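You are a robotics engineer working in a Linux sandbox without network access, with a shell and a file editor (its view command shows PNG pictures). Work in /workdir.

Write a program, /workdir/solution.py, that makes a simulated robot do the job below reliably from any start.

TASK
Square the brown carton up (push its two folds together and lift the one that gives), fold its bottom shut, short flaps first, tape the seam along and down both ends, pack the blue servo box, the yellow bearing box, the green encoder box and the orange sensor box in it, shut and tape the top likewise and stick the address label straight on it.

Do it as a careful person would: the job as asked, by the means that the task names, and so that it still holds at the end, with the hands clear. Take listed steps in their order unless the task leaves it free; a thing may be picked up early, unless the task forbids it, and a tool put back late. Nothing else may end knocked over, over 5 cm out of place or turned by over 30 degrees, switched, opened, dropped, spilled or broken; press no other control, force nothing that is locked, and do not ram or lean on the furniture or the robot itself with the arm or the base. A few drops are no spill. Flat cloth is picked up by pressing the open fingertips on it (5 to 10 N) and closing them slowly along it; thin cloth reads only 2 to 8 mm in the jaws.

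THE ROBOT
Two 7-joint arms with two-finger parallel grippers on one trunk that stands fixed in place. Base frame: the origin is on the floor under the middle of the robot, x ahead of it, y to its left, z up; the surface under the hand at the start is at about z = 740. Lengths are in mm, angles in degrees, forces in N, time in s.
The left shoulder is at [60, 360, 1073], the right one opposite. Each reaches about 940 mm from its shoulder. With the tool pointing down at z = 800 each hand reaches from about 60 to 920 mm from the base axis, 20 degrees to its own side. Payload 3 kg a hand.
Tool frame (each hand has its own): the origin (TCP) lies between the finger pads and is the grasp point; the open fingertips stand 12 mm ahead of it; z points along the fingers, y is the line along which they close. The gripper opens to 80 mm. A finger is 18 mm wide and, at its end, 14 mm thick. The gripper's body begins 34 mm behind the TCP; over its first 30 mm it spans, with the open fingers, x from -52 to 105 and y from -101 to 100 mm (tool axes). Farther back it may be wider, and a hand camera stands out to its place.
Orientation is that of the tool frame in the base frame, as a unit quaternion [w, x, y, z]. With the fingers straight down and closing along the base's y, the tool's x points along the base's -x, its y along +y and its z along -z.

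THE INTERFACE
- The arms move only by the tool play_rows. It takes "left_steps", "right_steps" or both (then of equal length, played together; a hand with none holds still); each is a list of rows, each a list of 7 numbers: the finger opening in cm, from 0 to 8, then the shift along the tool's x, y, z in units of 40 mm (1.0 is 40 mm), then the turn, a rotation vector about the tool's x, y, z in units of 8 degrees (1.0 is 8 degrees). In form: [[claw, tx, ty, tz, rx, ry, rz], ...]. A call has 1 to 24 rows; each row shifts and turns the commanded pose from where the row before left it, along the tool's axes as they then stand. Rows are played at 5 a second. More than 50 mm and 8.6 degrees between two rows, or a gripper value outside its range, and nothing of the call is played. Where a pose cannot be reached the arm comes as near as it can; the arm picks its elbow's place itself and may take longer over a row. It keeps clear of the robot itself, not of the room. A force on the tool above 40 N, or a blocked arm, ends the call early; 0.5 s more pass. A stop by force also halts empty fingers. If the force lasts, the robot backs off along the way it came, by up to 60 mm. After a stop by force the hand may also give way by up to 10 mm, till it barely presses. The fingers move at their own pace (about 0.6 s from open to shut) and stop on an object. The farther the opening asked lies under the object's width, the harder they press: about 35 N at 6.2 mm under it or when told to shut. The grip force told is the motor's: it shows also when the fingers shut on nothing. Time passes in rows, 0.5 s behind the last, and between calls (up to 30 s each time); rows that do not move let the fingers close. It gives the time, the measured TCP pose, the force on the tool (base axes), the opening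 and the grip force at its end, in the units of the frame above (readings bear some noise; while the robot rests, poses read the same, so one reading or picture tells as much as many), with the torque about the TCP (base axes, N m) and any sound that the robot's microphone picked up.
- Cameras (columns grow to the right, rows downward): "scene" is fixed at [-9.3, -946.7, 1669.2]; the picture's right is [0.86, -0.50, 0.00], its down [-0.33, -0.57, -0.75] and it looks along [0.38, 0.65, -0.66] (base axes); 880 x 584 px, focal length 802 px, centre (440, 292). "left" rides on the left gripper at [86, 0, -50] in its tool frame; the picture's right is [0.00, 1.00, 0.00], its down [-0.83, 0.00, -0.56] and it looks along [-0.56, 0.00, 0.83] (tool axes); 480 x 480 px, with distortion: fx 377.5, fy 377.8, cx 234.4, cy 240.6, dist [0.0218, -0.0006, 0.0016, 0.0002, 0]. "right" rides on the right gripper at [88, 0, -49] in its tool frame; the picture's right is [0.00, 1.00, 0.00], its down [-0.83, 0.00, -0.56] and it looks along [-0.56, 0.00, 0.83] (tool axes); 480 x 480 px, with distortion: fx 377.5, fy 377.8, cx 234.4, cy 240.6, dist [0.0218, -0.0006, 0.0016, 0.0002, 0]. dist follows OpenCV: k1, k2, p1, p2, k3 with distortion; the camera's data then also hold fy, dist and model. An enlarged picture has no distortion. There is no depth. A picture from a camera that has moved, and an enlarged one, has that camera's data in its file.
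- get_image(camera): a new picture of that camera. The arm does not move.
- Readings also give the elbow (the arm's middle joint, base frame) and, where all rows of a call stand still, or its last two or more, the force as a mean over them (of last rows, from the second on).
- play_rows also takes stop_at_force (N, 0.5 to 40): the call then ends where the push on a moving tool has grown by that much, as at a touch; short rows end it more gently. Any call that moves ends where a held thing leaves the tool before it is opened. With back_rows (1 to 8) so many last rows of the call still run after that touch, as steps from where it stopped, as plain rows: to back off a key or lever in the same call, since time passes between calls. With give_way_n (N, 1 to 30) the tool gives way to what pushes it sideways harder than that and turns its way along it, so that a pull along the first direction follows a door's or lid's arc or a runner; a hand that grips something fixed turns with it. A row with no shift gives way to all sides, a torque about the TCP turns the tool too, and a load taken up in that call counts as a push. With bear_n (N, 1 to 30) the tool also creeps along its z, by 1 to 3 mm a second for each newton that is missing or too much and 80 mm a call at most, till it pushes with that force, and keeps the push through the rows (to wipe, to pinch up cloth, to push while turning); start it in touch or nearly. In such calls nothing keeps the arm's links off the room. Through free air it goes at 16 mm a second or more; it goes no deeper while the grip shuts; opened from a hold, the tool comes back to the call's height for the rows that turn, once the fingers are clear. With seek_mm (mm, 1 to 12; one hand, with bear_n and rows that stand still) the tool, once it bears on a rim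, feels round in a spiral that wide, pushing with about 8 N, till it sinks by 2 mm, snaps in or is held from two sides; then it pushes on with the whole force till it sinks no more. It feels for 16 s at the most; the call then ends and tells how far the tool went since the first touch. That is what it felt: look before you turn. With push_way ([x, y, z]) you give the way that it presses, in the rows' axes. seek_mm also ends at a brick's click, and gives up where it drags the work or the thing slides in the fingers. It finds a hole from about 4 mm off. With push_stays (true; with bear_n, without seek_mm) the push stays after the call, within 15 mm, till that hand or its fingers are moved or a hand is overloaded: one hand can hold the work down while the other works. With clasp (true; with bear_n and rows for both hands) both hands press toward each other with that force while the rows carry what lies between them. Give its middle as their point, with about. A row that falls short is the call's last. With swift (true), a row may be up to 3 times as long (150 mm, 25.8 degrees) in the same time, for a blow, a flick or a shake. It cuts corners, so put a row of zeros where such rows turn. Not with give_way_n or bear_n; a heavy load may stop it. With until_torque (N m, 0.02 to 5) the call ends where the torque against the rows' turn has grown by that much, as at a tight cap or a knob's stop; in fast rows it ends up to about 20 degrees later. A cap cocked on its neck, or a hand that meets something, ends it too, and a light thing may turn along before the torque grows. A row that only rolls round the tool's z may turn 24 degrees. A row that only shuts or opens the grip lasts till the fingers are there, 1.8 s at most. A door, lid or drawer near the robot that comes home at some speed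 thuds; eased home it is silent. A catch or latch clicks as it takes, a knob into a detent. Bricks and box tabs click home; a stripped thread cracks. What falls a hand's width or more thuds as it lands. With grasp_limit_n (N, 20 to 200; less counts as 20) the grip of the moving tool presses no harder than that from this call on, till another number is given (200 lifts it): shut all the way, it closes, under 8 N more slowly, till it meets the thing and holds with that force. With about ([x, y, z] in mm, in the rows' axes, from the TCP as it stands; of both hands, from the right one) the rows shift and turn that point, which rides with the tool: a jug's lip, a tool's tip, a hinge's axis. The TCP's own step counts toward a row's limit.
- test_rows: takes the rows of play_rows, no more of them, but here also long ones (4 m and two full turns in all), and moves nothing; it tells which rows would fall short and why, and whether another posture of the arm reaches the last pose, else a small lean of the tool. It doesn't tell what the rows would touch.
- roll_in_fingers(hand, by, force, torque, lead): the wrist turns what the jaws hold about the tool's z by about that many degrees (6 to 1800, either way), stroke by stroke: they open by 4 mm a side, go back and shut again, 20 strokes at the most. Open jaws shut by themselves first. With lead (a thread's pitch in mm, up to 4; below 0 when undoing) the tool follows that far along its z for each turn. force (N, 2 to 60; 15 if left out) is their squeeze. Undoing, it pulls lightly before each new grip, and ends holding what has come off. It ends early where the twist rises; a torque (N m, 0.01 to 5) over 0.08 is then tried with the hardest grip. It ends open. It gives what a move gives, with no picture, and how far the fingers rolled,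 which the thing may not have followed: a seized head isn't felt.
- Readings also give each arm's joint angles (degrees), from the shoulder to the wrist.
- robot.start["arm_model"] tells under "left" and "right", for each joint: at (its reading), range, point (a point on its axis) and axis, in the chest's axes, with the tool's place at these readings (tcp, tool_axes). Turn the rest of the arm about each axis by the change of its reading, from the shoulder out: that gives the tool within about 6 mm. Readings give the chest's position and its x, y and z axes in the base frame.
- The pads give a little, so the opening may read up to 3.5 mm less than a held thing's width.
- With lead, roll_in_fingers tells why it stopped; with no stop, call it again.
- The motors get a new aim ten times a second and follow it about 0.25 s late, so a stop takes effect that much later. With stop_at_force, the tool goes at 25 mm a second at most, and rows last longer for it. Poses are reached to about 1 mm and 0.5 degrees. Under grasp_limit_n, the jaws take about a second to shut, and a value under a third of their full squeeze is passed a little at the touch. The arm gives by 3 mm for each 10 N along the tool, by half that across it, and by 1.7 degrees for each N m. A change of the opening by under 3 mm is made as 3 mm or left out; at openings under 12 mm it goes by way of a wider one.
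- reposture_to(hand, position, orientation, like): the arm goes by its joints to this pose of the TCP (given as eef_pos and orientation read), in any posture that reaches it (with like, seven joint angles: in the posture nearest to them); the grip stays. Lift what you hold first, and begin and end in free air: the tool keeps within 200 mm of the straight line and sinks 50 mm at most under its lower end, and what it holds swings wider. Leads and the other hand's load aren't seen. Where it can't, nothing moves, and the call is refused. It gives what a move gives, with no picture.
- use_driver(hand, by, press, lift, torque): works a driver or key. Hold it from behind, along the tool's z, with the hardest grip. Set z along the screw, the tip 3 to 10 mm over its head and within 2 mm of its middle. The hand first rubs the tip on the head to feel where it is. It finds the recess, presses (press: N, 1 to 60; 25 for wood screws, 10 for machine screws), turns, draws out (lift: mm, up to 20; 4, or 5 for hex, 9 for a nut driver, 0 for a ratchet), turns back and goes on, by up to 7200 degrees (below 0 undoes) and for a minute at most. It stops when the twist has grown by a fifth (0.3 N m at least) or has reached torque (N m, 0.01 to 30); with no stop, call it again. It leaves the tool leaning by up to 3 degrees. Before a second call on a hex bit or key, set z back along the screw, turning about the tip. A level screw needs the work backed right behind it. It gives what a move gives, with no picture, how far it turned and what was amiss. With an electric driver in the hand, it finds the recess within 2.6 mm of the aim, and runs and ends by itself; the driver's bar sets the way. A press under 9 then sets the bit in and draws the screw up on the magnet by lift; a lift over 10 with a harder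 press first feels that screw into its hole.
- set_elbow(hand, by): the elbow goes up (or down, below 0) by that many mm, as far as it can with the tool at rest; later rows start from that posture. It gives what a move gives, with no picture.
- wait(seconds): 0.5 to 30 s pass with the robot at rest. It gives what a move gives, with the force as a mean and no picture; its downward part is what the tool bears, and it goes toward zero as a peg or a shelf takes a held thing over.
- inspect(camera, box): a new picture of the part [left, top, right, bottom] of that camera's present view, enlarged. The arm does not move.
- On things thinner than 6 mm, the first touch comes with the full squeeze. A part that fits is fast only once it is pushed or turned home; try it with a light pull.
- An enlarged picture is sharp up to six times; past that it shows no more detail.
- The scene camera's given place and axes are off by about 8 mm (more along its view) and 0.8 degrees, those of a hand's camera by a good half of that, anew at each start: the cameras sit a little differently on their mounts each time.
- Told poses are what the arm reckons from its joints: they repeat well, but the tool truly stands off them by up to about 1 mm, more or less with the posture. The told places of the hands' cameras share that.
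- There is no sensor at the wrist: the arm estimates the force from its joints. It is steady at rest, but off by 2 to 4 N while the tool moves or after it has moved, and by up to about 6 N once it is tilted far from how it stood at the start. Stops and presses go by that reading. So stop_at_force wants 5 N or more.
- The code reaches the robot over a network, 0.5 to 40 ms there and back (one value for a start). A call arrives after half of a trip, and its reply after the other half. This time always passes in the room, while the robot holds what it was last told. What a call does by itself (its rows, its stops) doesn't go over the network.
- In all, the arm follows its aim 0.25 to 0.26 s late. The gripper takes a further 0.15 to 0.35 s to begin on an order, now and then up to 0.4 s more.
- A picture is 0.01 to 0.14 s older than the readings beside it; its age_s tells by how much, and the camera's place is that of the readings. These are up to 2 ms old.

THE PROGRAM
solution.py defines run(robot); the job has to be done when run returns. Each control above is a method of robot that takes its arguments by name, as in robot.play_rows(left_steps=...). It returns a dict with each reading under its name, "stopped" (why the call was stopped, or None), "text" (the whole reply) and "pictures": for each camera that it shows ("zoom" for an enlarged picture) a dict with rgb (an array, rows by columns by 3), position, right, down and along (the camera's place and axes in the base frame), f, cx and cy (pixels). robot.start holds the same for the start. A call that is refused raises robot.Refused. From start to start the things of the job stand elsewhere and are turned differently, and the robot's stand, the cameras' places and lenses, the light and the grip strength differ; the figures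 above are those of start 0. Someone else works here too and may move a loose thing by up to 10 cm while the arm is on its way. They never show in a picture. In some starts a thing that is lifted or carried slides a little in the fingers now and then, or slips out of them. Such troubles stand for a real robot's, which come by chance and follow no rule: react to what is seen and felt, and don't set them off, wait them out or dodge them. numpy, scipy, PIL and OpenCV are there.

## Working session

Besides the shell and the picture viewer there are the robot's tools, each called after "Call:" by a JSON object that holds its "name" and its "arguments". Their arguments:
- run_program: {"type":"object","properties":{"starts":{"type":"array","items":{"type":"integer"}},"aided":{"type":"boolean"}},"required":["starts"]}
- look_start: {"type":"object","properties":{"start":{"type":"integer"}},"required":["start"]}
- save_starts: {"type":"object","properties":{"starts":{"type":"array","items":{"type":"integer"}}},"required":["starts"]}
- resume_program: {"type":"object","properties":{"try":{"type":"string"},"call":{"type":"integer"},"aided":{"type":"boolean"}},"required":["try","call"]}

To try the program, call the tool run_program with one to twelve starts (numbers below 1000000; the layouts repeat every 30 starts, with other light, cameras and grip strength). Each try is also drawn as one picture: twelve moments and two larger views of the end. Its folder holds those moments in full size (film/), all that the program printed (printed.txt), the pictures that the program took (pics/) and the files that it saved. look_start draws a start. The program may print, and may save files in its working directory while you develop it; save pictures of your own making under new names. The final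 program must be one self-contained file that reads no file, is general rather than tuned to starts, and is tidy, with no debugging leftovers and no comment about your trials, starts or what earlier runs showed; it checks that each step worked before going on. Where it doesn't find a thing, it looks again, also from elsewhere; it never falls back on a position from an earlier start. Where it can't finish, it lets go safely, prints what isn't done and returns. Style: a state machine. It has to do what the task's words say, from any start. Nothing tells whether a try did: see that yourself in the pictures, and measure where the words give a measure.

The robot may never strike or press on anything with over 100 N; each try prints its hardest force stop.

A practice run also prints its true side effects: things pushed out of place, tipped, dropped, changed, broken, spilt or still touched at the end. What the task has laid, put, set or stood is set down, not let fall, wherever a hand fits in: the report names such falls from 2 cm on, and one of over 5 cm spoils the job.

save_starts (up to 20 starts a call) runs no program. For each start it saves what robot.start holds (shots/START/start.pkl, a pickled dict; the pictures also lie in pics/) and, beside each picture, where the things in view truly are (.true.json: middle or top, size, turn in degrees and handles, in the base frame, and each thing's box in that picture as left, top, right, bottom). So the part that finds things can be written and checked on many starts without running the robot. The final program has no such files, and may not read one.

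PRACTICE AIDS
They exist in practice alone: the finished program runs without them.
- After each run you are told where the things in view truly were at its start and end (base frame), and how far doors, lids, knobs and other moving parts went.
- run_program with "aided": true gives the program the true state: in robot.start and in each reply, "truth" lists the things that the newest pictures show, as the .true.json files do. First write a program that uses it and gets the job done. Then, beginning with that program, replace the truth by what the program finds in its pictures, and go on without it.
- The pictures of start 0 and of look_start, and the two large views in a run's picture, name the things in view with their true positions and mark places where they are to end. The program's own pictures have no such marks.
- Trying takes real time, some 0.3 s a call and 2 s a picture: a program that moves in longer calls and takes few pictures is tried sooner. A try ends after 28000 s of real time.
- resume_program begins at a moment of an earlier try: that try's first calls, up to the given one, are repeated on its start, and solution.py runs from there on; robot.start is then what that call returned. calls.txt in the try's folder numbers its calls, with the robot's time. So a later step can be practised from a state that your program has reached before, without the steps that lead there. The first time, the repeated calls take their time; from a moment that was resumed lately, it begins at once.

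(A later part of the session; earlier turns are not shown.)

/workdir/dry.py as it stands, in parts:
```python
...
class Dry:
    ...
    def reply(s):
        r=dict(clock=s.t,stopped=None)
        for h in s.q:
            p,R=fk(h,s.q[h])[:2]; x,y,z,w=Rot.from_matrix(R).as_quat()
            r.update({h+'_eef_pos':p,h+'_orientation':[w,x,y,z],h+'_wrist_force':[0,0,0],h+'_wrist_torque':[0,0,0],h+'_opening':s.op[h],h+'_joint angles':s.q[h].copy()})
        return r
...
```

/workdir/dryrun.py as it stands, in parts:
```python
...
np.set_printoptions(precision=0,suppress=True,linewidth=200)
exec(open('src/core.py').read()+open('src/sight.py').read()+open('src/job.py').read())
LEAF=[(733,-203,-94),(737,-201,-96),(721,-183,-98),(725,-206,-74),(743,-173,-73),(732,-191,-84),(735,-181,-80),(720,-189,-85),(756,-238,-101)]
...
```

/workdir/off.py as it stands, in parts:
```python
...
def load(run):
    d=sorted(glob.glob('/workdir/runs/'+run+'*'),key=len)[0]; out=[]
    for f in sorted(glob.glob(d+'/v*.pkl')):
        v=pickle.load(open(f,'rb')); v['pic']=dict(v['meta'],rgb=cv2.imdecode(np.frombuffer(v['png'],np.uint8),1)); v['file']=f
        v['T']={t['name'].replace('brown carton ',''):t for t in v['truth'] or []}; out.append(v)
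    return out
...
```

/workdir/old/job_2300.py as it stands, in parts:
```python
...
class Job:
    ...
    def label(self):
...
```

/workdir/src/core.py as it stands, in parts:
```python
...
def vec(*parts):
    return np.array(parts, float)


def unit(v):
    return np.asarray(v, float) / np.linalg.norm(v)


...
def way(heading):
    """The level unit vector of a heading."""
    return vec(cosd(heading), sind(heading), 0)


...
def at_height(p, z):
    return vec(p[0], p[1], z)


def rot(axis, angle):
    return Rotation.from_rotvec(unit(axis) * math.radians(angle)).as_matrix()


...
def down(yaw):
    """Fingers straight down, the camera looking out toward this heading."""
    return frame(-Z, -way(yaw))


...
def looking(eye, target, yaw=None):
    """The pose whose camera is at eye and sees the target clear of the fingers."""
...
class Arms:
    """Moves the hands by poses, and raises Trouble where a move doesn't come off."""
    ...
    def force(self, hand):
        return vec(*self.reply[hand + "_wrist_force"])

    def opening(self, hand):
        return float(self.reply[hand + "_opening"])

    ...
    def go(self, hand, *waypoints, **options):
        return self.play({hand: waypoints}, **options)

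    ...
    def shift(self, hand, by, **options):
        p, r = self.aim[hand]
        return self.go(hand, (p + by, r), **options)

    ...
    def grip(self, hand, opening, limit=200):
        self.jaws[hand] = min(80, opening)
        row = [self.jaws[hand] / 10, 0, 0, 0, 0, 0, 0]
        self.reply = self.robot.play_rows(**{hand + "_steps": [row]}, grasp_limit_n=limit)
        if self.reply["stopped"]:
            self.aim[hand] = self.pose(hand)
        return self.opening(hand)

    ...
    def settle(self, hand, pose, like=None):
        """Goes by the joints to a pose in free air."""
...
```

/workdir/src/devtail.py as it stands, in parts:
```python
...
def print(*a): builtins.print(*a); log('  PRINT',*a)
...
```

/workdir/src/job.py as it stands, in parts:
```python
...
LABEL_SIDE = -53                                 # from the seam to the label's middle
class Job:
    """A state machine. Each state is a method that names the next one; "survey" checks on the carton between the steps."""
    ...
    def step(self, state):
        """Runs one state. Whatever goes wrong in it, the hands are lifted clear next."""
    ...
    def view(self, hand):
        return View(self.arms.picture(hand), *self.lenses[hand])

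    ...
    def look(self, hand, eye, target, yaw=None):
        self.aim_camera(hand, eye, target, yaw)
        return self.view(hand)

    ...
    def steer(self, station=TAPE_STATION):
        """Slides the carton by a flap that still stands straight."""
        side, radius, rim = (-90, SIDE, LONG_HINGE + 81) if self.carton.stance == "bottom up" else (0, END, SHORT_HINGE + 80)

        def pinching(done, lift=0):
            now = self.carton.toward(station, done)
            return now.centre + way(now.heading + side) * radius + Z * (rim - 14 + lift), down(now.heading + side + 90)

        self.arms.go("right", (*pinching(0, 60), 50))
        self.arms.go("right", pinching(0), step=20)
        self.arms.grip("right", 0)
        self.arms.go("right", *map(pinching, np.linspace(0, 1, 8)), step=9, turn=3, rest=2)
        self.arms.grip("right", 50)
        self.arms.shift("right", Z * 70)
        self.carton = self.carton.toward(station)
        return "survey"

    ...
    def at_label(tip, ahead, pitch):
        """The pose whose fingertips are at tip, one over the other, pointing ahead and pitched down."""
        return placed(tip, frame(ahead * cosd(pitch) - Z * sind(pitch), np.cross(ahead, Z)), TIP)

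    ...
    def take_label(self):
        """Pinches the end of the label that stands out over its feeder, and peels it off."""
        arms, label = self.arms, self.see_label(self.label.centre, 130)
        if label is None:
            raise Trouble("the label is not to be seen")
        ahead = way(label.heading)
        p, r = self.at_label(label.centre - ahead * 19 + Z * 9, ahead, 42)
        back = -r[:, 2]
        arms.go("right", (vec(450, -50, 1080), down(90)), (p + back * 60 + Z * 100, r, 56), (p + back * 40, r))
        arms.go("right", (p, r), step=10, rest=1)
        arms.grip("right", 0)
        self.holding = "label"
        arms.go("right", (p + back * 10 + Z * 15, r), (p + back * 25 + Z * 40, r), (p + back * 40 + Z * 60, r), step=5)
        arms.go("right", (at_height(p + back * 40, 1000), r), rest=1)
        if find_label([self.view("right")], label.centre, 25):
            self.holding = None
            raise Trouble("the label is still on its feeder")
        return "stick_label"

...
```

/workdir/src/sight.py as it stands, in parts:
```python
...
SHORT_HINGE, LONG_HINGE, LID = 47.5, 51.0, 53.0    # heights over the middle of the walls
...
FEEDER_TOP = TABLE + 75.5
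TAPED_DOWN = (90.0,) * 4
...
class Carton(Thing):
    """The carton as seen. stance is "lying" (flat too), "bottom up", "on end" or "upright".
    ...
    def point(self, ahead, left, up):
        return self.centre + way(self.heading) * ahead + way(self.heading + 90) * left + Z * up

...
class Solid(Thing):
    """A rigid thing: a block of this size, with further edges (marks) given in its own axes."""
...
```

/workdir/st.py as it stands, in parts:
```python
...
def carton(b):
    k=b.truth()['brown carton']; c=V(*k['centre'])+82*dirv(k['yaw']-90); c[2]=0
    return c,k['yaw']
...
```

Call:
{"name": "resume_program", "arguments": {"try": "088_start132", "call": 518}}

```text
start 132: the program ran to its end; ended at 1108 s after 12 calls; force stops 0; side effects: sp label is still touched; picture: runs/089_start132/film.png
truly, at the start (base frame, mm): blue servo box middle [423.0, 156.0, 769.0], turned -87.0 degrees; brown carton inside top [389.0, -130.0, 823.0], turned -109.0 degrees; yellow bearing box middle [427.0, 61.0, 763.0], turned -87.0 degrees; green encoder box middle [337.0, 152.0, 766.0], turned -87.0 degrees; orange sensor box middle [341.0, 57.0, 767.0], turned -87.0 degrees; address label middle [540.0, 128.0, 815.0], turned -80.0 degrees; brown carton back top flap middle [466.0, -325.0, 751.0], turned to 0.0 degrees (shut 90.0, open 0.0); brown carton back wall middle [380.0, -295.0, 751.0], turned to 178.0 degrees (shut 90.0, open 0.0); brown carton front top flap middle [518.0, -174.0, 742.0], turned to 0.0 degrees (shut 90.0, open 0.0); brown carton right top flap middle [453.0, -352.0, 745.0], turned to -0.0 degrees (shut 90.0, open 0.0); brown carton left top flap middle [524.0, -144.0, 748.0], turned to 0.0 degrees (shut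 90.0, open 0.0); brown carton right wall middle [370.0, -324.0, 745.0], turned to 2.0 degrees (shut 90.0, open 0.0); brown carton left wall middle [441.0, -116.0, 748.0], turned to 2.0 degrees (shut 90.0, open 0.0); label feeder middle [585.0, 136.0, 777.0], turned -80.0 degrees; brown carton back bottom flap middle [293.0, -266.0, 751.0], turned to 0.0 degrees (shut 90.0, open 0.0); brown carton right bottom flap middle [287.0, -295.0, 745.0], turned to -0.0 degrees (shut 90.0, open 0.0)
truly, at the end (base frame, mm): brown carton middle [391.0, -134.0, 792.0], turned 38.0 degrees; address label middle [512.0, 124.0, 889.0], turned -80.0 degrees; label feeder middle [585.0, 136.0, 777.0], turned -80.0 degrees; picking board middle [377.0, 108.0, 744.0], turned -87.0 degrees; brown carton right wall middle [532.0, -128.0, 792.0], turned to 88.2 degrees (shut 90.0, open 0.0); brown carton front top flap middle [416.0, -166.0, 843.0], turned to 90.3 degrees (shut 90.0, open 0.0); brown carton right bottom flap middle [501.0, -153.0, 745.0], turned to 89.7 degrees (shut 90.0, open 0.0); brown carton back top flap middle [471.0, -227.0, 843.0], turned to 90.2 degrees (shut 90.0, open 0.0); brown carton left top flap middle [387.0, -239.0, 839.0], turned to 90.4 degrees (shut 90.0, open 0.0); yellow hose plug middle [324.0, 492.0, 756.0], turned 0.0 degrees; brown carton back bottom flap middle [471.0, -227.0, 742.0], turned to 90.0 degrees (shut 90.0, open 0.0); brown carton back wall middle [496.0, -259.0, 792.0], turned to 91.8 degrees (shut 90.0, open 0.0); carton leaflet middle [741.0, -187.0, 873.0], turned -88.0 degrees; brown carton left wall middle [356.0, -265.0, 792.0], turned to 88.2 degrees (shut 90.0, open 0.0)
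truly, parts that move: brown carton back top flap turns from 90 (shut) to 0 (open) degrees: 0 at the start, -94.2 to 90.3 on the way, 90.2 at the end; brown carton back wall turns from 90 (shut) to 0 (open) degrees: 178 at the start, 45 to 178 on the way, 91.8 at the end; brown carton front top flap turns from 90 (shut) to 0 (open) degrees: 0 at the start, -93.5 to 90.3 on the way, 90.3 at the end; brown carton right top flap turns from 90 (shut) to 0 (open) degrees: -0 at the start, -0 to 151.7 on the way, 90.2 at the end; brown carton left top flap turns from 90 (shut) to 0 (open) degrees: 0 at the start, 0 to 152.1 on the way, 90.4 at the end; brown carton right wall turns from 90 (shut) to 0 (open) degrees: 2 at the start, 2 to 135 on the way, 88.2 at the end; brown carton left wall turns from 90 (shut) to 0 (open) degrees: 2 at the start, 2 to 135 on the way, 88.2 at the end; brown carton back bottom flap turns from 90 (shut) to 0 (open) degrees: 0 at the start, 0 to 90.3 on the way, 90 at the end
at [510.5 124.3 832.9] 56.0
[0.3 2.8 2.9]
```

```bash
cd /workdir; ls runs/089_start132; cat runs/089_start132/calls.txt | tail -14
```

```text
calls.txt
film
film.png
pics
printed.txt
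side.png
solution.py
517 1096.6 s play_rows
518 1098.1 s play_rows
519 1100.8 s reposture_to
520 1100.8 s inspect
521 1102.1 s play_rows
522 1102.1 s inspect
523 1103.0 s play_rows
524 1103.1 s inspect
525 1104.2 s play_rows
526 1104.2 s inspect
527 1106.3 s play_rows
528 1106.3 s inspect
529 1108.2 s play_rows
530 1108.2 s inspect
```

View /workdir/runs/089_start132/side.png

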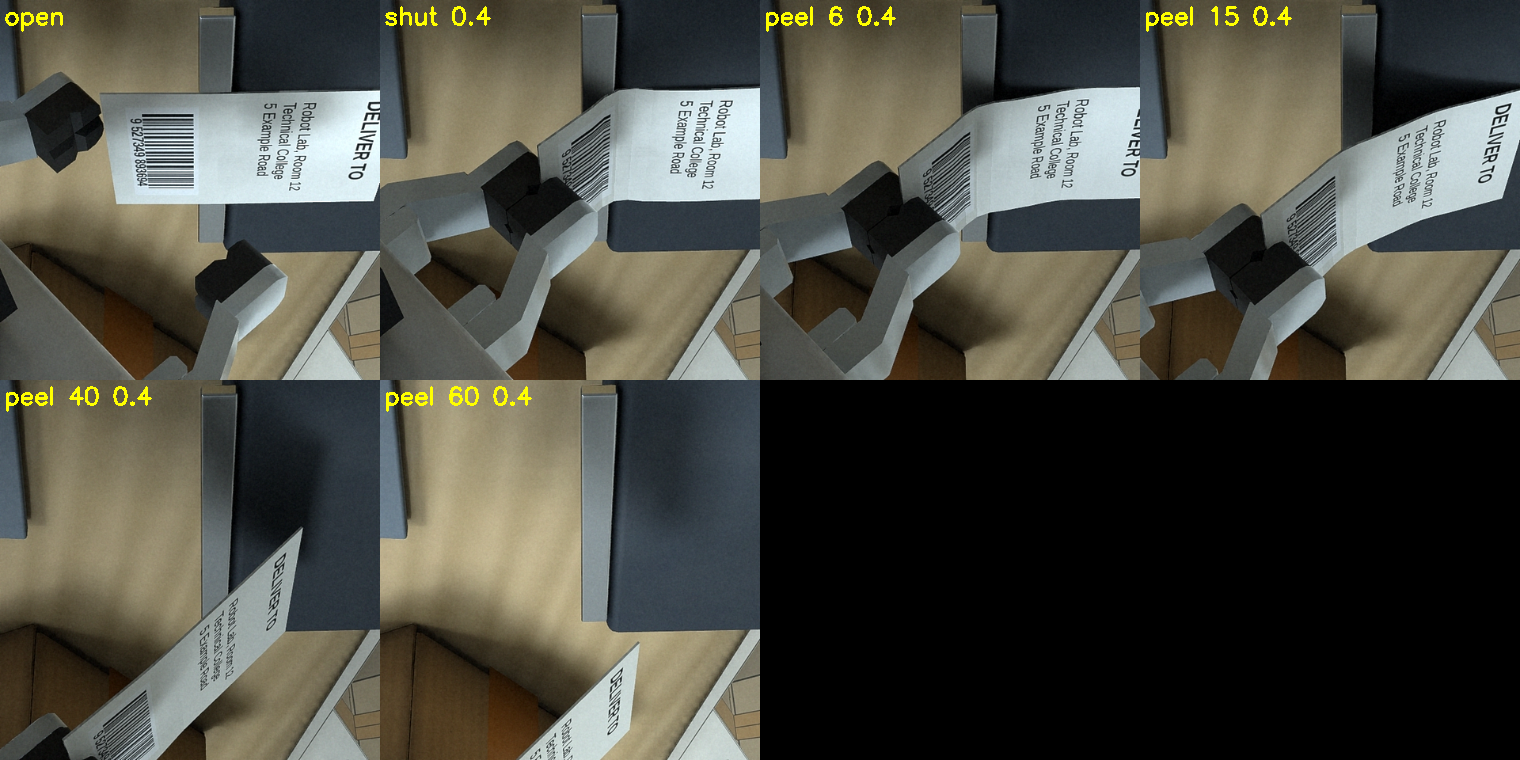

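```bash
cd /workdir && cat > exp_label.py <<'E'

def run(robot):
    arms=Arms(robot); p,r=arms.aim['right']; back=-r[:,2]; print('at',p,arms.opening('right'))
    arms.jaws['right']=56
    print(arms.grip('right',0), arms.force('right'), arms.reply['stopped'], arms.reply['right_gripper_force'], arms.reply['clock'])
    target=p+vec(10,0,-10)
    arms.settle('left',looking(target+vec(-30,200,130),target))
    ims=[]
    def snap(t):
        z=robot.inspect(camera='left',box=[160,100,320,260])['pictures']['zoom']['rgb']; z=cv2.resize(np.ascontiguousarray(z[...,::-1]),(380,380))
        cv2.putText(z,t,(4,24),0,.8,(0,255,255),2); ims.append(z)
    snap('shut %.1f'%arms.opening('right')); print(arms.force('right'))
    for b,z in((4,6),(10,15),(25,40)):
        arms.go('right',(p+back*b+Z*z,r),step=5); snap('peel %d %.1f'%(z,arms.opening('right')))
    while len(ims)%4: ims.append(ims[0]*0)
    cv2.imwrite('side.png',np.vstack([np.hstack(ims[i:i+4]) for i in range(0,len(ims),4)]))
E
cat src/core.py exp_label.py > solution.py; python3 -m py_compile solution.py
```

```text
(no output)
```

Call:
{"name": "resume_program", "arguments": {"try": "088_start132", "call": 518}}

```text
start 132: the program ran to its end; ended at 1107 s after 9 calls; force stops 0; side effects: none; picture: runs/090_start132/film.png
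truly, at the start (base frame, mm): blue servo box middle [423.0, 156.0, 769.0], turned -87.0 degrees; brown carton inside top [389.0, -130.0, 823.0], turned -109.0 degrees; yellow bearing box middle [427.0, 61.0, 763.0], turned -87.0 degrees; green encoder box middle [337.0, 152.0, 766.0], turned -87.0 degrees; orange sensor box middle [341.0, 57.0, 767.0], turned -87.0 degrees; address label middle [540.0, 128.0, 815.0], turned -80.0 degrees; brown carton back top flap middle [466.0, -325.0, 751.0], turned to 0.0 degrees (shut 90.0, open 0.0); brown carton back wall middle [380.0, -295.0, 751.0], turned to 178.0 degrees (shut 90.0, open 0.0); brown carton front top flap middle [518.0, -174.0, 742.0], turned to 0.0 degrees (shut 90.0, open 0.0); brown carton right top flap middle [453.0, -352.0, 745.0], turned to -0.0 degrees (shut 90.0, open 0.0); brown carton left top flap middle [524.0, -144.0, 748.0], turned to 0.0 degrees (shut 90.0, open 0.0); brown carton right wall middle [370.0, -324.0, 745.0], turned to 2.0 degrees (shut 90.0, open 0.0); brown carton left wall middle [441.0, -116.0, 748.0], turned to 2.0 degrees (shut 90.0, open 0.0); label feeder middle [585.0, 136.0, 777.0], turned -80.0 degrees; brown carton back bottom flap middle [293.0, -266.0, 751.0], turned to 0.0 degrees (shut 90.0, open 0.0); brown carton right bottom flap middle [287.0, -295.0, 745.0], turned to -0.0 degrees (shut 90.0, open 0.0)
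truly, at the end (base frame, mm): brown carton middle [391.0, -134.0, 792.0], turned 38.0 degrees; address label middle [552.0, 132.0, 815.0], turned -80.0 degrees; label feeder middle [585.0, 137.0, 777.0], turned -80.0 degrees; picking board middle [377.0, 108.0, 744.0], turned -87.0 degrees; brown carton right wall middle [532.0, -128.0, 792.0], turned to 88.2 degrees (shut 90.0, open 0.0); brown carton front top flap middle [416.0, -166.0, 843.0], turned to 90.3 degrees (shut 90.0, open 0.0); brown carton right bottom flap middle [501.0, -153.0, 745.0], turned to 89.7 degrees (shut 90.0, open 0.0); red hose plug middle [447.0, 492.0, 756.0], turned 0.0 degrees; green hose plug middle [406.0, 492.0, 756.0], turned 0.0 degrees; brown carton back top flap middle [471.0, -227.0, 843.0], turned to 90.2 degrees (shut 90.0, open 0.0); blue hose plug middle [365.0, 492.0, 756.0], turned 0.0 degrees; brown carton back bottom flap middle [471.0, -227.0, 742.0], turned to 90.0 degrees (shut 90.0, open 0.0); brown carton left top flap middle [387.0, -239.0, 839.0], turned to 90.4 degrees (shut 90.0, open 0.0); yellow hose plug middle [324.0, 492.0, 756.0], turned 0.0 degrees; brown carton back wall middle [496.0, -259.0, 792.0], turned to 91.8 degrees (shut 90.0, open 0.0); carton leaflet middle [741.0, -187.0, 873.0], turned -88.0 degrees
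truly, parts that move: brown carton back top flap turns from 90 (shut) to 0 (open) degrees: 0 at the start, 0 to 90.2 on the way, 90.2 at the end; brown carton back wall turns from 90 (shut) to 0 (open) degrees: 178 at the start, 91.8 to 178 on the way, 91.8 at the end; brown carton front top flap turns from 90 (shut) to 0 (open) degrees: 0 at the start, 0 to 90.3 on the way, 90.3 at the end; brown carton right top flap turns from 90 (shut) to 0 (open) degrees: -0 at the start, -0 to -0 on the way, -0 at the end; brown carton left top flap turns from 90 (shut) to 0 (open) degrees: 0 at the start, 0 to 90.4 on the way, 90.4 at the end; brown carton right wall turns from 90 (shut) to 0 (open) degrees: 2 at the start, 2 to 88.2 on the way, 88.2 at the end; brown carton left wall turns from 90 (shut) to 0 (open) degrees: 2 at the start, 2 to 88.2 on the way, 88.2 at the end; brown carton back bottom flap turns from 90 (shut) to 0 (open) degrees: 0 at the start, 0 to 90 on the way, 90 at the end
at [510.5 124.3 832.9] 56.0
0.0 [ 1.1  0.7 -2. ] None 12.8 1099.6
[ 0.5  1.6 -1.9]
```

View /workdir/runs/090_start132/side.png

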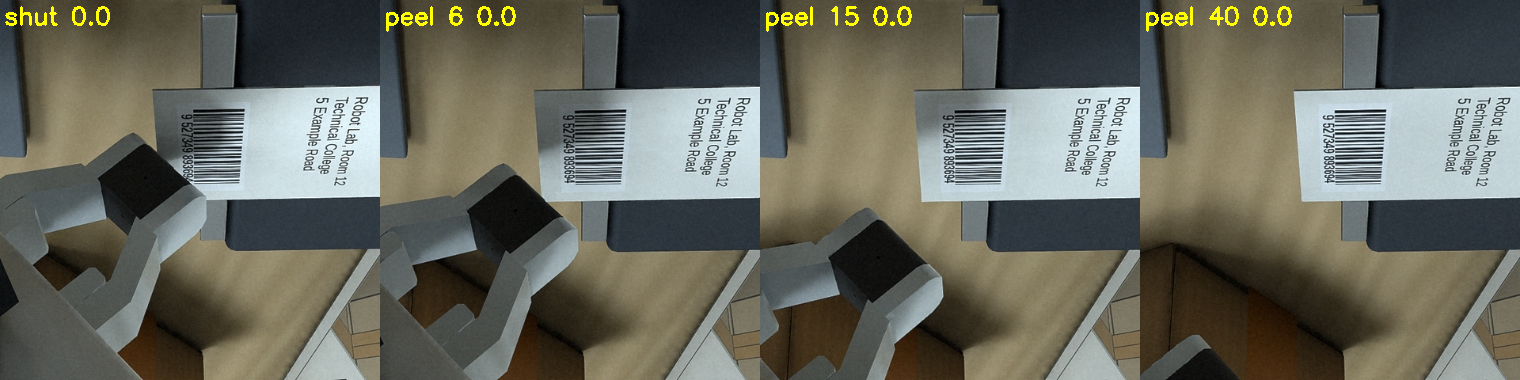

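```bash
cd /workdir && cat > exp_label.py <<'E'

def run(robot):
    arms=Arms(robot); p,r=arms.aim['right']; back=-r[:,2]; p=p-back*40; ahead=unit(at_height(r[:,2],0))
    arms.jaws['right']=56
    target=p+vec(10,0,-10)
    arms.settle('left',looking(target+vec(-30,200,130),target))
    ims=[]
    def snap(t):
        z=robot.inspect(camera='left',box=[160,100,320,260])['pictures']['zoom']['rgb']; z=cv2.resize(np.ascontiguousarray(z[...,::-1]),(300,300))
        cv2.putText(z,t,(4,24),0,.7,(0,255,255),2); ims.append(z)
    def where():
        rep=robot.get_image(camera='left'); return [np.array(t['middle'],float) for t in rep['truth'] if t['name']=='address label'][0]
    first=where()
    for trial in range(5):
        now=where(); q=p+(now-first)*vec(1,1,0)
        def pose(left): return q+(ahead*15-Z*9)*left,r,50*left
        arms.go('right',(pose(1)[0]+back*40,r,50))
        arms.go('right',pose(1),step=10,rest=1); snap('in')
        f0=arms.force('right')
        try:
            arms.go('right',*[pose(k) for k in(.8,.6,.4,.2,0)],step=2,rest=0)
            arms.grip('right',0)
        except Trouble as t: print('T',t)
        print(trial,'op',arms.opening('right'),'F',arms.force('right')-f0,'moved',np.round(where()-now,1),arms.reply['stopped'],[ (k,v) for k,v in arms.reply.items() if 'hardest' in k])
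        snap('shut %.1f'%arms.opening('right'))
        arms.go('right',*[pose(k) for k in(.2,.4,.6,.8,1)],step=2,rest=2)
        arms.go('right',(pose(1)[0]+back*10-Z*10,r),(pose(1)[0]+back*40,r),step=5); snap('out')
        print('   after',np.round(where()-now,1))
        if abs(where()[2]-first[2])>3: break
    while len(ims)%6: ims.append(ims[0]*0)
    cv2.imwrite('side.png',np.vstack([np.hstack(ims[i:i+6]) for i in range(0,len(ims),6)]))
E
cat src/core.py exp_label.py > solution.py; python3 -m py_compile solution.py; python3 -c "
import json,glob;print(json.load(open(glob.glob('shots/*/pics/*true.json')[0]))[0] if glob.glob('shots/*/pics/*true.json') else glob.glob('shots/*/*')[:6])"
```

```text
Traceback (most recent call last):
  File "<string>", line 2, in <module>
    import json,glob;print(json.load(open(glob.glob('shots/*/pics/*true.json')[0]))[0] if glob.glob('shots/*/pics/*true.json') else glob.glob('shots/*/*')[:6])
                           ~~~~~~~~~~~~~~~~~~~~~~~~~~~~~~~~~~~~~~~~~~~~~~~~~~~~~~~~^^^
KeyError: 0
```

Call:
{"name": "resume_program", "arguments": {"try": "088_start132", "call": 517, "aided": true}}

```text
start 132: the program crashed; ended at 1099 s after 2 calls; force stops 0; side effects: none; picture: runs/091_start132/film.png
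truly, at the start (base frame, mm): blue servo box middle [423.0, 156.0, 769.0], turned -87.0 degrees; brown carton inside top [389.0, -130.0, 823.0], turned -109.0 degrees; yellow bearing box middle [427.0, 61.0, 763.0], turned -87.0 degrees; green encoder box middle [337.0, 152.0, 766.0], turned -87.0 degrees; orange sensor box middle [341.0, 57.0, 767.0], turned -87.0 degrees; address label middle [540.0, 128.0, 815.0], turned -80.0 degrees; brown carton back top flap middle [466.0, -325.0, 751.0], turned to 0.0 degrees (shut 90.0, open 0.0); brown carton back wall middle [380.0, -295.0, 751.0], turned to 178.0 degrees (shut 90.0, open 0.0); brown carton front top flap middle [518.0, -174.0, 742.0], turned to 0.0 degrees (shut 90.0, open 0.0); brown carton right top flap middle [453.0, -352.0, 745.0], turned to -0.0 degrees (shut 90.0, open 0.0); brown carton left top flap middle [524.0, -144.0, 748.0], turned to 0.0 degrees (shut 90.0, open 0.0); brown carton right wall middle [370.0, -324.0, 745.0], turned to 2.0 degrees (shut 90.0, open 0.0); brown carton left wall middle [441.0, -116.0, 748.0], turned to 2.0 degrees (shut 90.0, open 0.0); label feeder middle [585.0, 136.0, 777.0], turned -80.0 degrees; brown carton back bottom flap middle [293.0, -266.0, 751.0], turned to 0.0 degrees (shut 90.0, open 0.0); brown carton right bottom flap middle [287.0, -295.0, 745.0], turned to -0.0 degrees (shut 90.0, open 0.0)
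truly, at the end (base frame, mm): brown carton middle [391.0, -134.0, 792.0], turned 38.0 degrees; address label middle [540.0, 128.0, 815.0], turned -80.0 degrees; label feeder middle [585.0, 136.0, 777.0], turned -80.0 degrees; picking board middle [377.0, 108.0, 744.0], turned -87.0 degrees; brown carton right wall middle [532.0, -128.0, 792.0], turned to 88.2 degrees (shut 90.0, open 0.0); brown carton right top flap middle [501.0, -153.0, 839.0], turned to 90.2 degrees (shut 90.0, open 0.0); brown carton front top flap middle [416.0, -166.0, 843.0], turned to 90.3 degrees (shut 90.0, open 0.0); brown carton front bottom flap middle [416.0, -166.0, 742.0], turned to 90.0 degrees (shut 90.0, open 0.0); brown carton back top flap middle [471.0, -227.0, 843.0], turned to 90.2 degrees (shut 90.0, open 0.0); brown carton left top flap middle [387.0, -239.0, 839.0], turned to 90.4 degrees (shut 90.0, open 0.0); yellow hose plug middle [324.0, 492.0, 756.0], turned 0.0 degrees; brown carton back wall middle [496.0, -259.0, 792.0], turned to 91.8 degrees (shut 90.0, open 0.0); carton leaflet middle [741.0, -187.0, 873.0], turned -88.0 degrees; brown carton left wall middle [356.0, -265.0, 792.0], turned to 88.2 degrees (shut 90.0, open 0.0)
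truly, parts that move: brown carton back top flap turns from 90 (shut) to 0 (open) degrees: 0 at the start, -94.2 to 90.3 on the way, 90.2 at the end; brown carton back wall turns from 90 (shut) to 0 (open) degrees: 178 at the start, 45 to 178 on the way, 91.8 at the end; brown carton front top flap turns from 90 (shut) to 0 (open) degrees: 0 at the start, -93.5 to 90.3 on the way, 90.3 at the end; brown carton right top flap turns from 90 (shut) to 0 (open) degrees: -0 at the start, -0 to 151.7 on the way, 90.2 at the end; brown carton left top flap turns from 90 (shut) to 0 (open) degrees: 0 at the start, 0 to 152.1 on the way, 90.4 at the end; brown carton right wall turns from 90 (shut) to 0 (open) degrees: 2 at the start, 2 to 135 on the way, 88.2 at the end; brown carton left wall turns from 90 (shut) to 0 (open) degrees: 2 at the start, 2 to 135 on the way, 88.2 at the end; brown carton back bottom flap turns from 90 (shut) to 0 (open) degrees: 0 at the start, 0 to 90.3 on the way, 90 at the end
Traceback (most recent call last):
  File "solution.py", line 262, in run
    first=where()
  File "solution.py", line 261, in where
    rep=robot.get_image(camera='left'); return [np.array(t['middle'],float) for t in rep['truth'] if t['name']=='address label'][0]
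                                                         ~^^^^^^^^^^
KeyError: 'middle'
```

```bash
cd /workdir; python3 - <<'E'
import pickle,glob
for f in sorted(glob.glob('runs/08[01]_start54/v09*.pkl'))[-3:]:
    t=pickle.load(open(f,'rb'))['truth']
    print([x for x in t if 'label' in x['name']])
E
```

```text
[{'name': 'address label', 'centre': [561.0, 134.0, 815.0], 'size': [50.0, 75.0, 0.0], 'yaw': -101.0, 'tilt': 0, 'foot_top_z': [815.0, 816.0]}, {'name': 'label feeder', 'centre': [605.0, 125.0, 777.0], 'size': [120.0, 118.0, 75.0], 'yaw': -101.0, 'tilt': 0, 'foot_top_z': [740.0, 815.0]}]
[{'name': 'address label', 'centre': [561.0, 134.0, 815.0], 'size': [50.0, 75.0, 0.0], 'yaw': -101.0, 'tilt': 0, 'foot_top_z': [815.0, 816.0]}, {'name': 'label feeder', 'centre': [605.0, 125.0, 777.0], 'size': [120.0, 118.0, 75.0], 'yaw': -101.0, 'tilt': 0, 'foot_top_z': [740.0, 815.0]}]
[{'name': 'address label', 'centre': [532.0, 142.0, 971.0], 'size': [50.0, 75.0, 0.0], 'yaw': -98.0, 'tilt': 45, 'foot_top_z': [944.0, 999.0]}, {'name': 'label feeder', 'centre': [605.0, 125.0, 777.0], 'size': [120.0, 118.0, 75.0], 'yaw': -101.0, 'tilt': 0, 'foot_top_z': [740.0, 815.0]}]
```

```bash
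cd /workdir && sed -i "s/t\['middle'\]/t['centre']/" exp_label.py && cat src/core.py exp_label.py > solution.py; python3 -m py_compile solution.py
```

```text
(no output)
```

Call:
{"name": "resume_program", "arguments": {"try": "088_start132", "call": 517, "aided": true}}

```text
start 132: the program ran to its end; ended at 1156 s after 67 calls; force stops 0; side effects: none; picture: runs/092_start132/film.png
truly, at the start (base frame, mm): blue servo box middle [423.0, 156.0, 769.0], turned -87.0 degrees; brown carton inside top [389.0, -130.0, 823.0], turned -109.0 degrees; yellow bearing box middle [427.0, 61.0, 763.0], turned -87.0 degrees; green encoder box middle [337.0, 152.0, 766.0], turned -87.0 degrees; orange sensor box middle [341.0, 57.0, 767.0], turned -87.0 degrees; address label middle [540.0, 128.0, 815.0], turned -80.0 degrees; brown carton back top flap middle [466.0, -325.0, 751.0], turned to 0.0 degrees (shut 90.0, open 0.0); brown carton back wall middle [380.0, -295.0, 751.0], turned to 178.0 degrees (shut 90.0, open 0.0); brown carton front top flap middle [518.0, -174.0, 742.0], turned to 0.0 degrees (shut 90.0, open 0.0); brown carton right top flap middle [453.0, -352.0, 745.0], turned to -0.0 degrees (shut 90.0, open 0.0); brown carton left top flap middle [524.0, -144.0, 748.0], turned to 0.0 degrees (shut 90.0, open 0.0); brown carton right wall middle [370.0, -324.0, 745.0], turned to 2.0 degrees (shut 90.0, open 0.0); brown carton left wall middle [441.0, -116.0, 748.0], turned to 2.0 degrees (shut 90.0, open 0.0); label feeder middle [585.0, 136.0, 777.0], turned -80.0 degrees; brown carton back bottom flap middle [293.0, -266.0, 751.0], turned to 0.0 degrees (shut 90.0, open 0.0); brown carton right bottom flap middle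 [287.0, -295.0, 745.0], turned to -0.0 degrees (shut 90.0, open 0.0)
truly, at the end (base frame, mm): brown carton middle [391.0, -134.0, 792.0], turned 38.0 degrees; address label middle [527.0, 129.0, 814.0], turned -79.0 degrees; label feeder middle [584.0, 136.0, 777.0], turned -80.0 degrees; picking board middle [377.0, 108.0, 744.0], turned -87.0 degrees; brown carton right wall middle [532.0, -128.0, 792.0], turned to 88.2 degrees (shut 90.0, open 0.0); brown carton right top flap middle [501.0, -153.0, 839.0], turned to 90.2 degrees (shut 90.0, open 0.0); brown carton right bottom flap middle [501.0, -153.0, 745.0], turned to 89.7 degrees (shut 90.0, open 0.0); brown carton front top flap middle [416.0, -166.0, 843.0], turned to 90.3 degrees (shut 90.0, open 0.0); brown carton front bottom flap middle [416.0, -166.0, 742.0], turned to 90.0 degrees (shut 90.0, open 0.0); brown carton back top flap middle [471.0, -227.0, 843.0], turned to 90.2 degrees (shut 90.0, open 0.0); brown carton left top flap middle [387.0, -239.0, 839.0], turned to 90.4 degrees (shut 90.0, open 0.0); brown carton back wall middle [496.0, -259.0, 792.0], turned to 91.8 degrees (shut 90.0, open 0.0); carton leaflet middle [741.0, -187.0, 873.0], turned -88.0 degrees; brown carton left wall middle [356.0, -265.0, 792.0], turned to 88.2 degrees (shut 90.0, open 0.0)
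truly, parts that move: brown carton back top flap turns from 90 (shut) to 0 (open) degrees: 0 at the start, 0 to 90.2 on the way, 90.2 at the end; brown carton back wall turns from 90 (shut) to 0 (open) degrees: 178 at the start, 91.8 to 178 on the way, 91.8 at the end; brown carton front top flap turns from 90 (shut) to 0 (open) degrees: 0 at the start, 0 to 90.3 on the way, 90.3 at the end; brown carton right top flap turns from 90 (shut) to 0 (open) degrees: -0 at the start, -0 to 90.2 on the way, 90.2 at the end; brown carton left top flap turns from 90 (shut) to 0 (open) degrees: 0 at the start, 0 to 90.4 on the way, 90.4 at the end; brown carton right wall turns from 90 (shut) to 0 (open) degrees: 2 at the start, 2 to 88.2 on the way, 88.2 at the end; brown carton left wall turns from 90 (shut) to 0 (open) degrees: 2 at the start, 2 to 88.2 on the way, 88.2 at the end; brown carton back bottom flap turns from 90 (shut) to 0 (open) degrees: 0 at the start, 0 to 90 on the way, 90 at the end
0 op 0.5 F [ 1.4 -2.2 -1.7] moved [ 1.  2. 11.] None []
   after [-2.  1.  0.]
1 op 0.4 F [ 2.1  0.2 -0.7] moved [-3. -1. 12.] None []
   after [-5.  0.  1.]
2 op 0.5 F [ 0.7  0.1 -0.8] moved [-2.  0. 11.] None []
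   after [-4.  0. -1.]
3 op 0.4 F [ 0.3  2.3 -3.4] moved [ 1.  0. 10.] None []
   after [0. 0. 0.]
4 op 0.5 F [ 1.5 -1.1 -0.9] moved [-2.  0. 11.] None []
   after [-2.  0. -1.]
```

View /workdir/runs/092_start132/side.png

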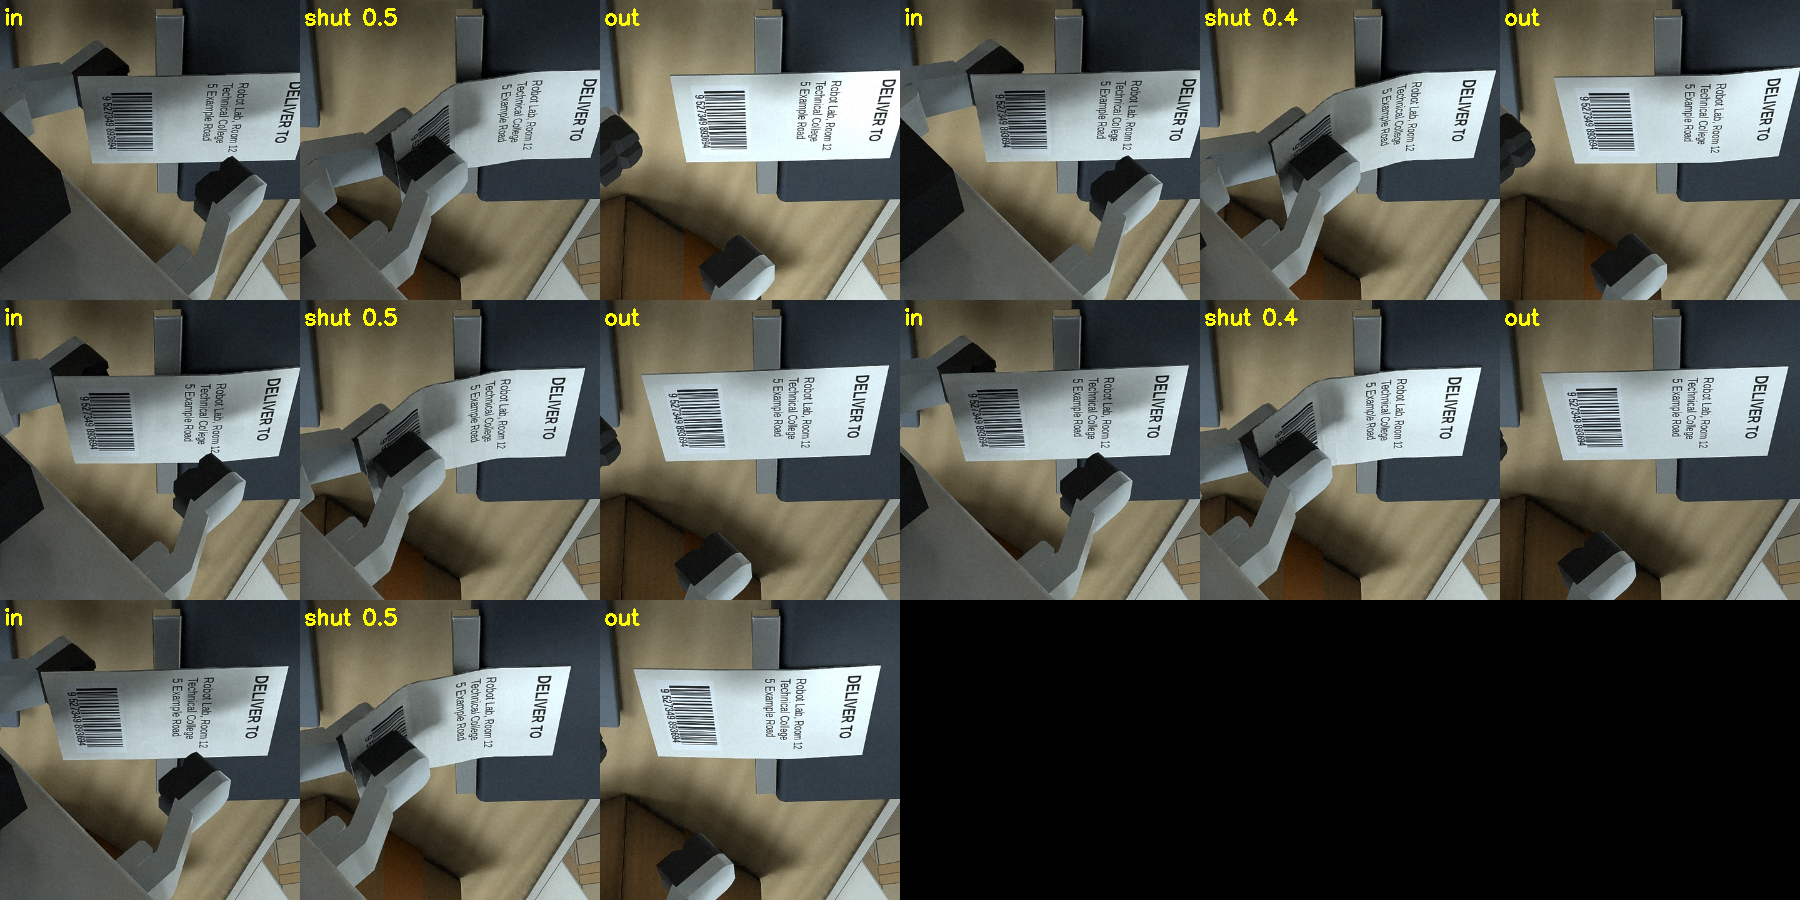

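```bash
cd /workdir && python3 - <<'E'
p='src/job.py'; s=open(p).read()
a=s.index('        ahead = way(label.heading)\n        p, r = self.at_label'); b=s.index('        arms.grip("right", 0)\n        self.holding = "label"')
s=s[:a]+'''        ahead = way(label.heading)
        p, r = self.at_label(label.centre - ahead * 22 + Z * 9, ahead, 42)
        back = -r[:, 2]

        def pinching(opening):
            return p + (ahead * 0.3 - Z * 0.18) * opening, r, opening

        below = pinching(50)[0]
        arms.go("right", (vec(450, -50, 1080), down(90)), (below + back * 60 + Z * 100, r, 50), (below + back * 40, r))
        arms.go("right", pinching(50), step=10, rest=1)
        arms.go("right", *map(pinching, (40, 30, 20, 10, 0)), step=2)
'''+s[b:]
s=s.replace('''        """Pinches the end of the label that stands out over its feeder, and peels it off."""
''','''        """Pinches the end of the label that stands out over its feeder, and peels it off.

        The hand draws back while it shuts, so that the lower finger bends the label up and doesn't shove it along.
        """
''')
open(p,'w').write(s)
E
cat > exp_label.py <<'E'

def run(robot):
    job=Job(robot); arms=job.arms; arms.jaws['right']=56
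    job.carton=Carton('upright',443.5,-196.5,38.5,90,TAPED_DOWN); job.taped=['bottom up','upright']
    job.label=Solid(vec(540,128,FEEDER_TOP)+way(10)*ERR[0]+Z*ERR[1],rot(Z,10),vec(75,50,.1),[])
    arms.shift('right',Z*170); arms.settle('right',looking(job.label.centre+vec(-100,-20,265),job.label.centre,0))
    job.see_label=lambda *a:job.label
    st=job.step('take_label'); print(st,arms.opening('right'))
    ims=[job.view('right').rgb]
    job.step(st)
    spot=job.carton.point(0,LABEL_SIDE,LID)
    ims+=[job.look('right',spot+e,spot,0).rgb for e in(vec(-20,-20,170),vec(40,-170,130))]
    print([t for t in robot.get_image(camera='right')['truth'] if t['name']=='address label'])
    cv2.imwrite('side.png',np.hstack(ims)[...,::-1])
E
cat src/core.py src/sight.py src/job.py exp_label.py > solution.py; echo "ERR=(2.5,-1.5)" >> solution.py; python3 -m py_compile solution.py
```

```text
(no output)
```

Call:
{"name": "resume_program", "arguments": {"try": "088_start132", "call": 517, "aided": true}}

```text
start 132: the program ran to its end; ended at 1156 s after 33 calls; force stops 0; side effects: none; picture: runs/093_start132/film.png
truly, at the start (base frame, mm): blue servo box middle [423.0, 156.0, 769.0], turned -87.0 degrees; brown carton inside top [389.0, -130.0, 823.0], turned -109.0 degrees; yellow bearing box middle [427.0, 61.0, 763.0], turned -87.0 degrees; green encoder box middle [337.0, 152.0, 766.0], turned -87.0 degrees; orange sensor box middle [341.0, 57.0, 767.0], turned -87.0 degrees; address label middle [540.0, 128.0, 815.0], turned -80.0 degrees; brown carton back top flap middle [466.0, -325.0, 751.0], turned to 0.0 degrees (shut 90.0, open 0.0); brown carton back wall middle [380.0, -295.0, 751.0], turned to 178.0 degrees (shut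 90.0, open 0.0); brown carton front top flap middle [518.0, -174.0, 742.0], turned to 0.0 degrees (shut 90.0, open 0.0); brown carton right top flap middle [453.0, -352.0, 745.0], turned to -0.0 degrees (shut 90.0, open 0.0); brown carton left top flap middle [524.0, -144.0, 748.0], turned to 0.0 degrees (shut 90.0, open 0.0); brown carton right wall middle [370.0, -324.0, 745.0], turned to 2.0 degrees (shut 90.0, open 0.0); brown carton left wall middle [441.0, -116.0, 748.0], turned to 2.0 degrees (shut 90.0, open 0.0); label feeder middle [585.0, 136.0, 777.0], turned -80.0 degrees; brown carton back bottom flap middle [293.0, -266.0, 751.0], turned to 0.0 degrees (shut 90.0, open 0.0); brown carton right bottom flap middle [287.0, -295.0, 745.0], turned to -0.0 degrees (shut 90.0, open 0.0)
truly, at the end (base frame, mm): brown carton middle [391.0, -134.0, 792.0], turned 38.0 degrees; address label middle [481.0, -236.0, 845.0], turned 128.0 degrees; brown carton back top flap middle [471.0, -227.0, 843.0], turned to 90.1 degrees (shut 90.0, open 0.0); brown carton back wall middle [496.0, -259.0, 792.0], turned to 91.8 degrees (shut 90.0, open 0.0); brown carton left top flap middle [387.0, -239.0, 839.0], turned to 90.4 degrees (shut 90.0, open 0.0); brown carton front top flap middle [417.0, -166.0, 843.0], turned to 90.3 degrees (shut 90.0, open 0.0); brown carton right wall middle [532.0, -127.0, 792.0], turned to 88.2 degrees (shut 90.0, open 0.0); brown carton left wall middle [356.0, -266.0, 792.0], turned to 88.2 degrees (shut 90.0, open 0.0); carton leaflet middle [741.0, -187.0, 873.0], turned -88.0 degrees; red tape gun middle [446.0, -518.0, 769.0], turned 0.0 degrees; green hose plug middle [406.0, 492.0, 756.0], turned 0.0 degrees; blue hose plug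 middle [365.0, 492.0, 756.0], turned 0.0 degrees; red hose plug middle [447.0, 492.0, 756.0], turned 0.0 degrees; yellow hose plug middle [324.0, 492.0, 756.0], turned 0.0 degrees; hose board middle [380.0, 720.0, 744.0], turned -90.0 degrees; air test panel middle [563.0, 720.0, 761.0], turned -90.0 degrees
truly, parts that move: brown carton back top flap turns from 90 (shut) to 0 (open) degrees: 0 at the start, 0 to 90.2 on the way, 90.1 at the end; brown carton back wall turns from 90 (shut) to 0 (open) degrees: 178 at the start, 91.8 to 178 on the way, 91.8 at the end; brown carton front top flap turns from 90 (shut) to 0 (open) degrees: 0 at the start, 0 to 90.3 on the way, 90.3 at the end; brown carton right top flap turns from 90 (shut) to 0 (open) degrees: -0 at the start, -0 to 90.1 on the way, 90.1 at the end; brown carton left top flap turns from 90 (shut) to 0 (open) degrees: 0 at the start, 0 to 90.4 on the way, 90.4 at the end; brown carton right wall turns from 90 (shut) to 0 (open) degrees: 2 at the start, 2 to 88.2 on the way, 88.2 at the end; brown carton left wall turns from 90 (shut) to 0 (open) degrees: 2 at the start, 2 to 88.2 on the way, 88.2 at the end; brown carton back bottom flap turns from 90 (shut) to 0 (open) degrees: 0 at the start, 0 to 0 on the way, 0 at the end
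stick_label 0.4
[{'name': 'address label', 'centre': [481.0, -236.0, 845.0], 'size': [50.0, 75.0, 0.0], 'yaw': 128.0, 'tilt': 0, 'foot_top_z': [845.0, 845.0]}]
```

```bash
cd /workdir && cat src/core.py src/sight.py src/job.py exp_label.py > solution.py; echo "ERR=(-2.5,1.5)" >> solution.py
```

```text
(no output)
```

Call:
{"name": "resume_program", "arguments": {"try": "088_start132", "call": 517, "aided": true}}

```text
start 132: the program ran to its end; ended at 1155 s after 33 calls; force stops 0; side effects: none; picture: runs/094_start132/film.png
truly, at the start (base frame, mm): blue servo box middle [423.0, 156.0, 769.0], turned -87.0 degrees; brown carton inside top [389.0, -130.0, 823.0], turned -109.0 degrees; yellow bearing box middle [427.0, 61.0, 763.0], turned -87.0 degrees; green encoder box middle [337.0, 152.0, 766.0], turned -87.0 degrees; orange sensor box middle [341.0, 57.0, 767.0], turned -87.0 degrees; address label middle [540.0, 128.0, 815.0], turned -80.0 degrees; brown carton back top flap middle [466.0, -325.0, 751.0], turned to 0.0 degrees (shut 90.0, open 0.0); brown carton back wall middle [380.0, -295.0, 751.0], turned to 178.0 degrees (shut 90.0, open 0.0); brown carton front top flap middle [518.0, -174.0, 742.0], turned to 0.0 degrees (shut 90.0, open 0.0); brown carton right top flap middle [453.0, -352.0, 745.0], turned to -0.0 degrees (shut 90.0, open 0.0); brown carton left top flap middle [524.0, -144.0, 748.0], turned to 0.0 degrees (shut 90.0, open 0.0); brown carton right wall middle [370.0, -324.0, 745.0], turned to 2.0 degrees (shut 90.0, open 0.0); brown carton left wall middle [441.0, -116.0, 748.0], turned to 2.0 degrees (shut 90.0, open 0.0); label feeder middle [585.0, 136.0, 777.0], turned -80.0 degrees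; brown carton back bottom flap middle [293.0, -266.0, 751.0], turned to 0.0 degrees (shut 90.0, open 0.0); brown carton right bottom flap middle [287.0, -295.0, 745.0], turned to -0.0 degrees (shut 90.0, open 0.0)
truly, at the end (base frame, mm): brown carton middle [393.0, -133.0, 792.0], turned 39.0 degrees; address label middle [481.0, -236.0, 845.0], turned 130.0 degrees; brown carton back top flap middle [474.0, -226.0, 843.0], turned to 90.1 degrees (shut 90.0, open 0.0); brown carton back wall middle [499.0, -257.0, 792.0], turned to 91.8 degrees (shut 90.0, open 0.0); brown carton left top flap middle [390.0, -239.0, 839.0], turned to 90.4 degrees (shut 90.0, open 0.0); brown carton front top flap middle [418.0, -165.0, 843.0], turned to 90.3 degrees (shut 90.0, open 0.0); brown carton left wall middle [359.0, -265.0, 792.0], turned to 88.2 degrees (shut 90.0, open 0.0); brown carton right wall middle [533.0, -125.0, 792.0], turned to 88.2 degrees (shut 90.0, open 0.0); carton leaflet middle [741.0, -187.0, 873.0], turned -88.0 degrees; red tape gun middle [446.0, -518.0, 769.0], turned 0.0 degrees; green hose plug middle [406.0, 492.0, 756.0], turned 0.0 degrees; blue hose plug middle [365.0, 492.0, 756.0], turned 0.0 degrees; red hose plug middle [447.0, 492.0, 756.0], turned 0.0 degrees; yellow hose plug middle [324.0, 492.0, 756.0], turned 0.0 degrees; hose board middle [380.0, 720.0, 744.0], turned -90.0 degrees; air test panel middle [563.0, 720.0, 761.0], turned -90.0 degrees
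truly, parts that move: brown carton back top flap turns from 90 (shut) to 0 (open) degrees: 0 at the start, 0 to 90.2 on the way, 90.1 at the end; brown carton back wall turns from 90 (shut) to 0 (open) degrees: 178 at the start, 91.8 to 178 on the way, 91.8 at the end; brown carton front top flap turns from 90 (shut) to 0 (open) degrees: 0 at the start, 0 to 90.3 on the way, 90.3 at the end; brown carton right top flap turns from 90 (shut) to 0 (open) degrees: -0 at the start, -0 to 90.1 on the way, 90.1 at the end; brown carton left top flap turns from 90 (shut) to 0 (open) degrees: 0 at the start, 0 to 90.4 on the way, 90.4 at the end; brown carton right wall turns from 90 (shut) to 0 (open) degrees: 2 at the start, 2 to 88.2 on the way, 88.2 at the end; brown carton left wall turns from 90 (shut) to 0 (open) degrees: 2 at the start, 2 to 88.2 on the way, 88.2 at the end; brown carton back bottom flap turns from 90 (shut) to 0 (open) degrees: 0 at the start, 0 to 0 on the way, 0 at the end
stick_label 0.5
[{'name': 'address label', 'centre': [481.0, -236.0, 845.0], 'size': [50.0, 75.0, 0.0], 'yaw': 130.0, 'tilt': 0, 'foot_top_z': [845.0, 845.0]}]
```

```bash
cd /workdir && python3 -c "
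import cv2,numpy as np
cv2.imwrite('m.png',np.vstack([cv2.imread('runs/09%d_start132/side.png'%k) for k in (3,4)]))"
```

```text
(no output)
```

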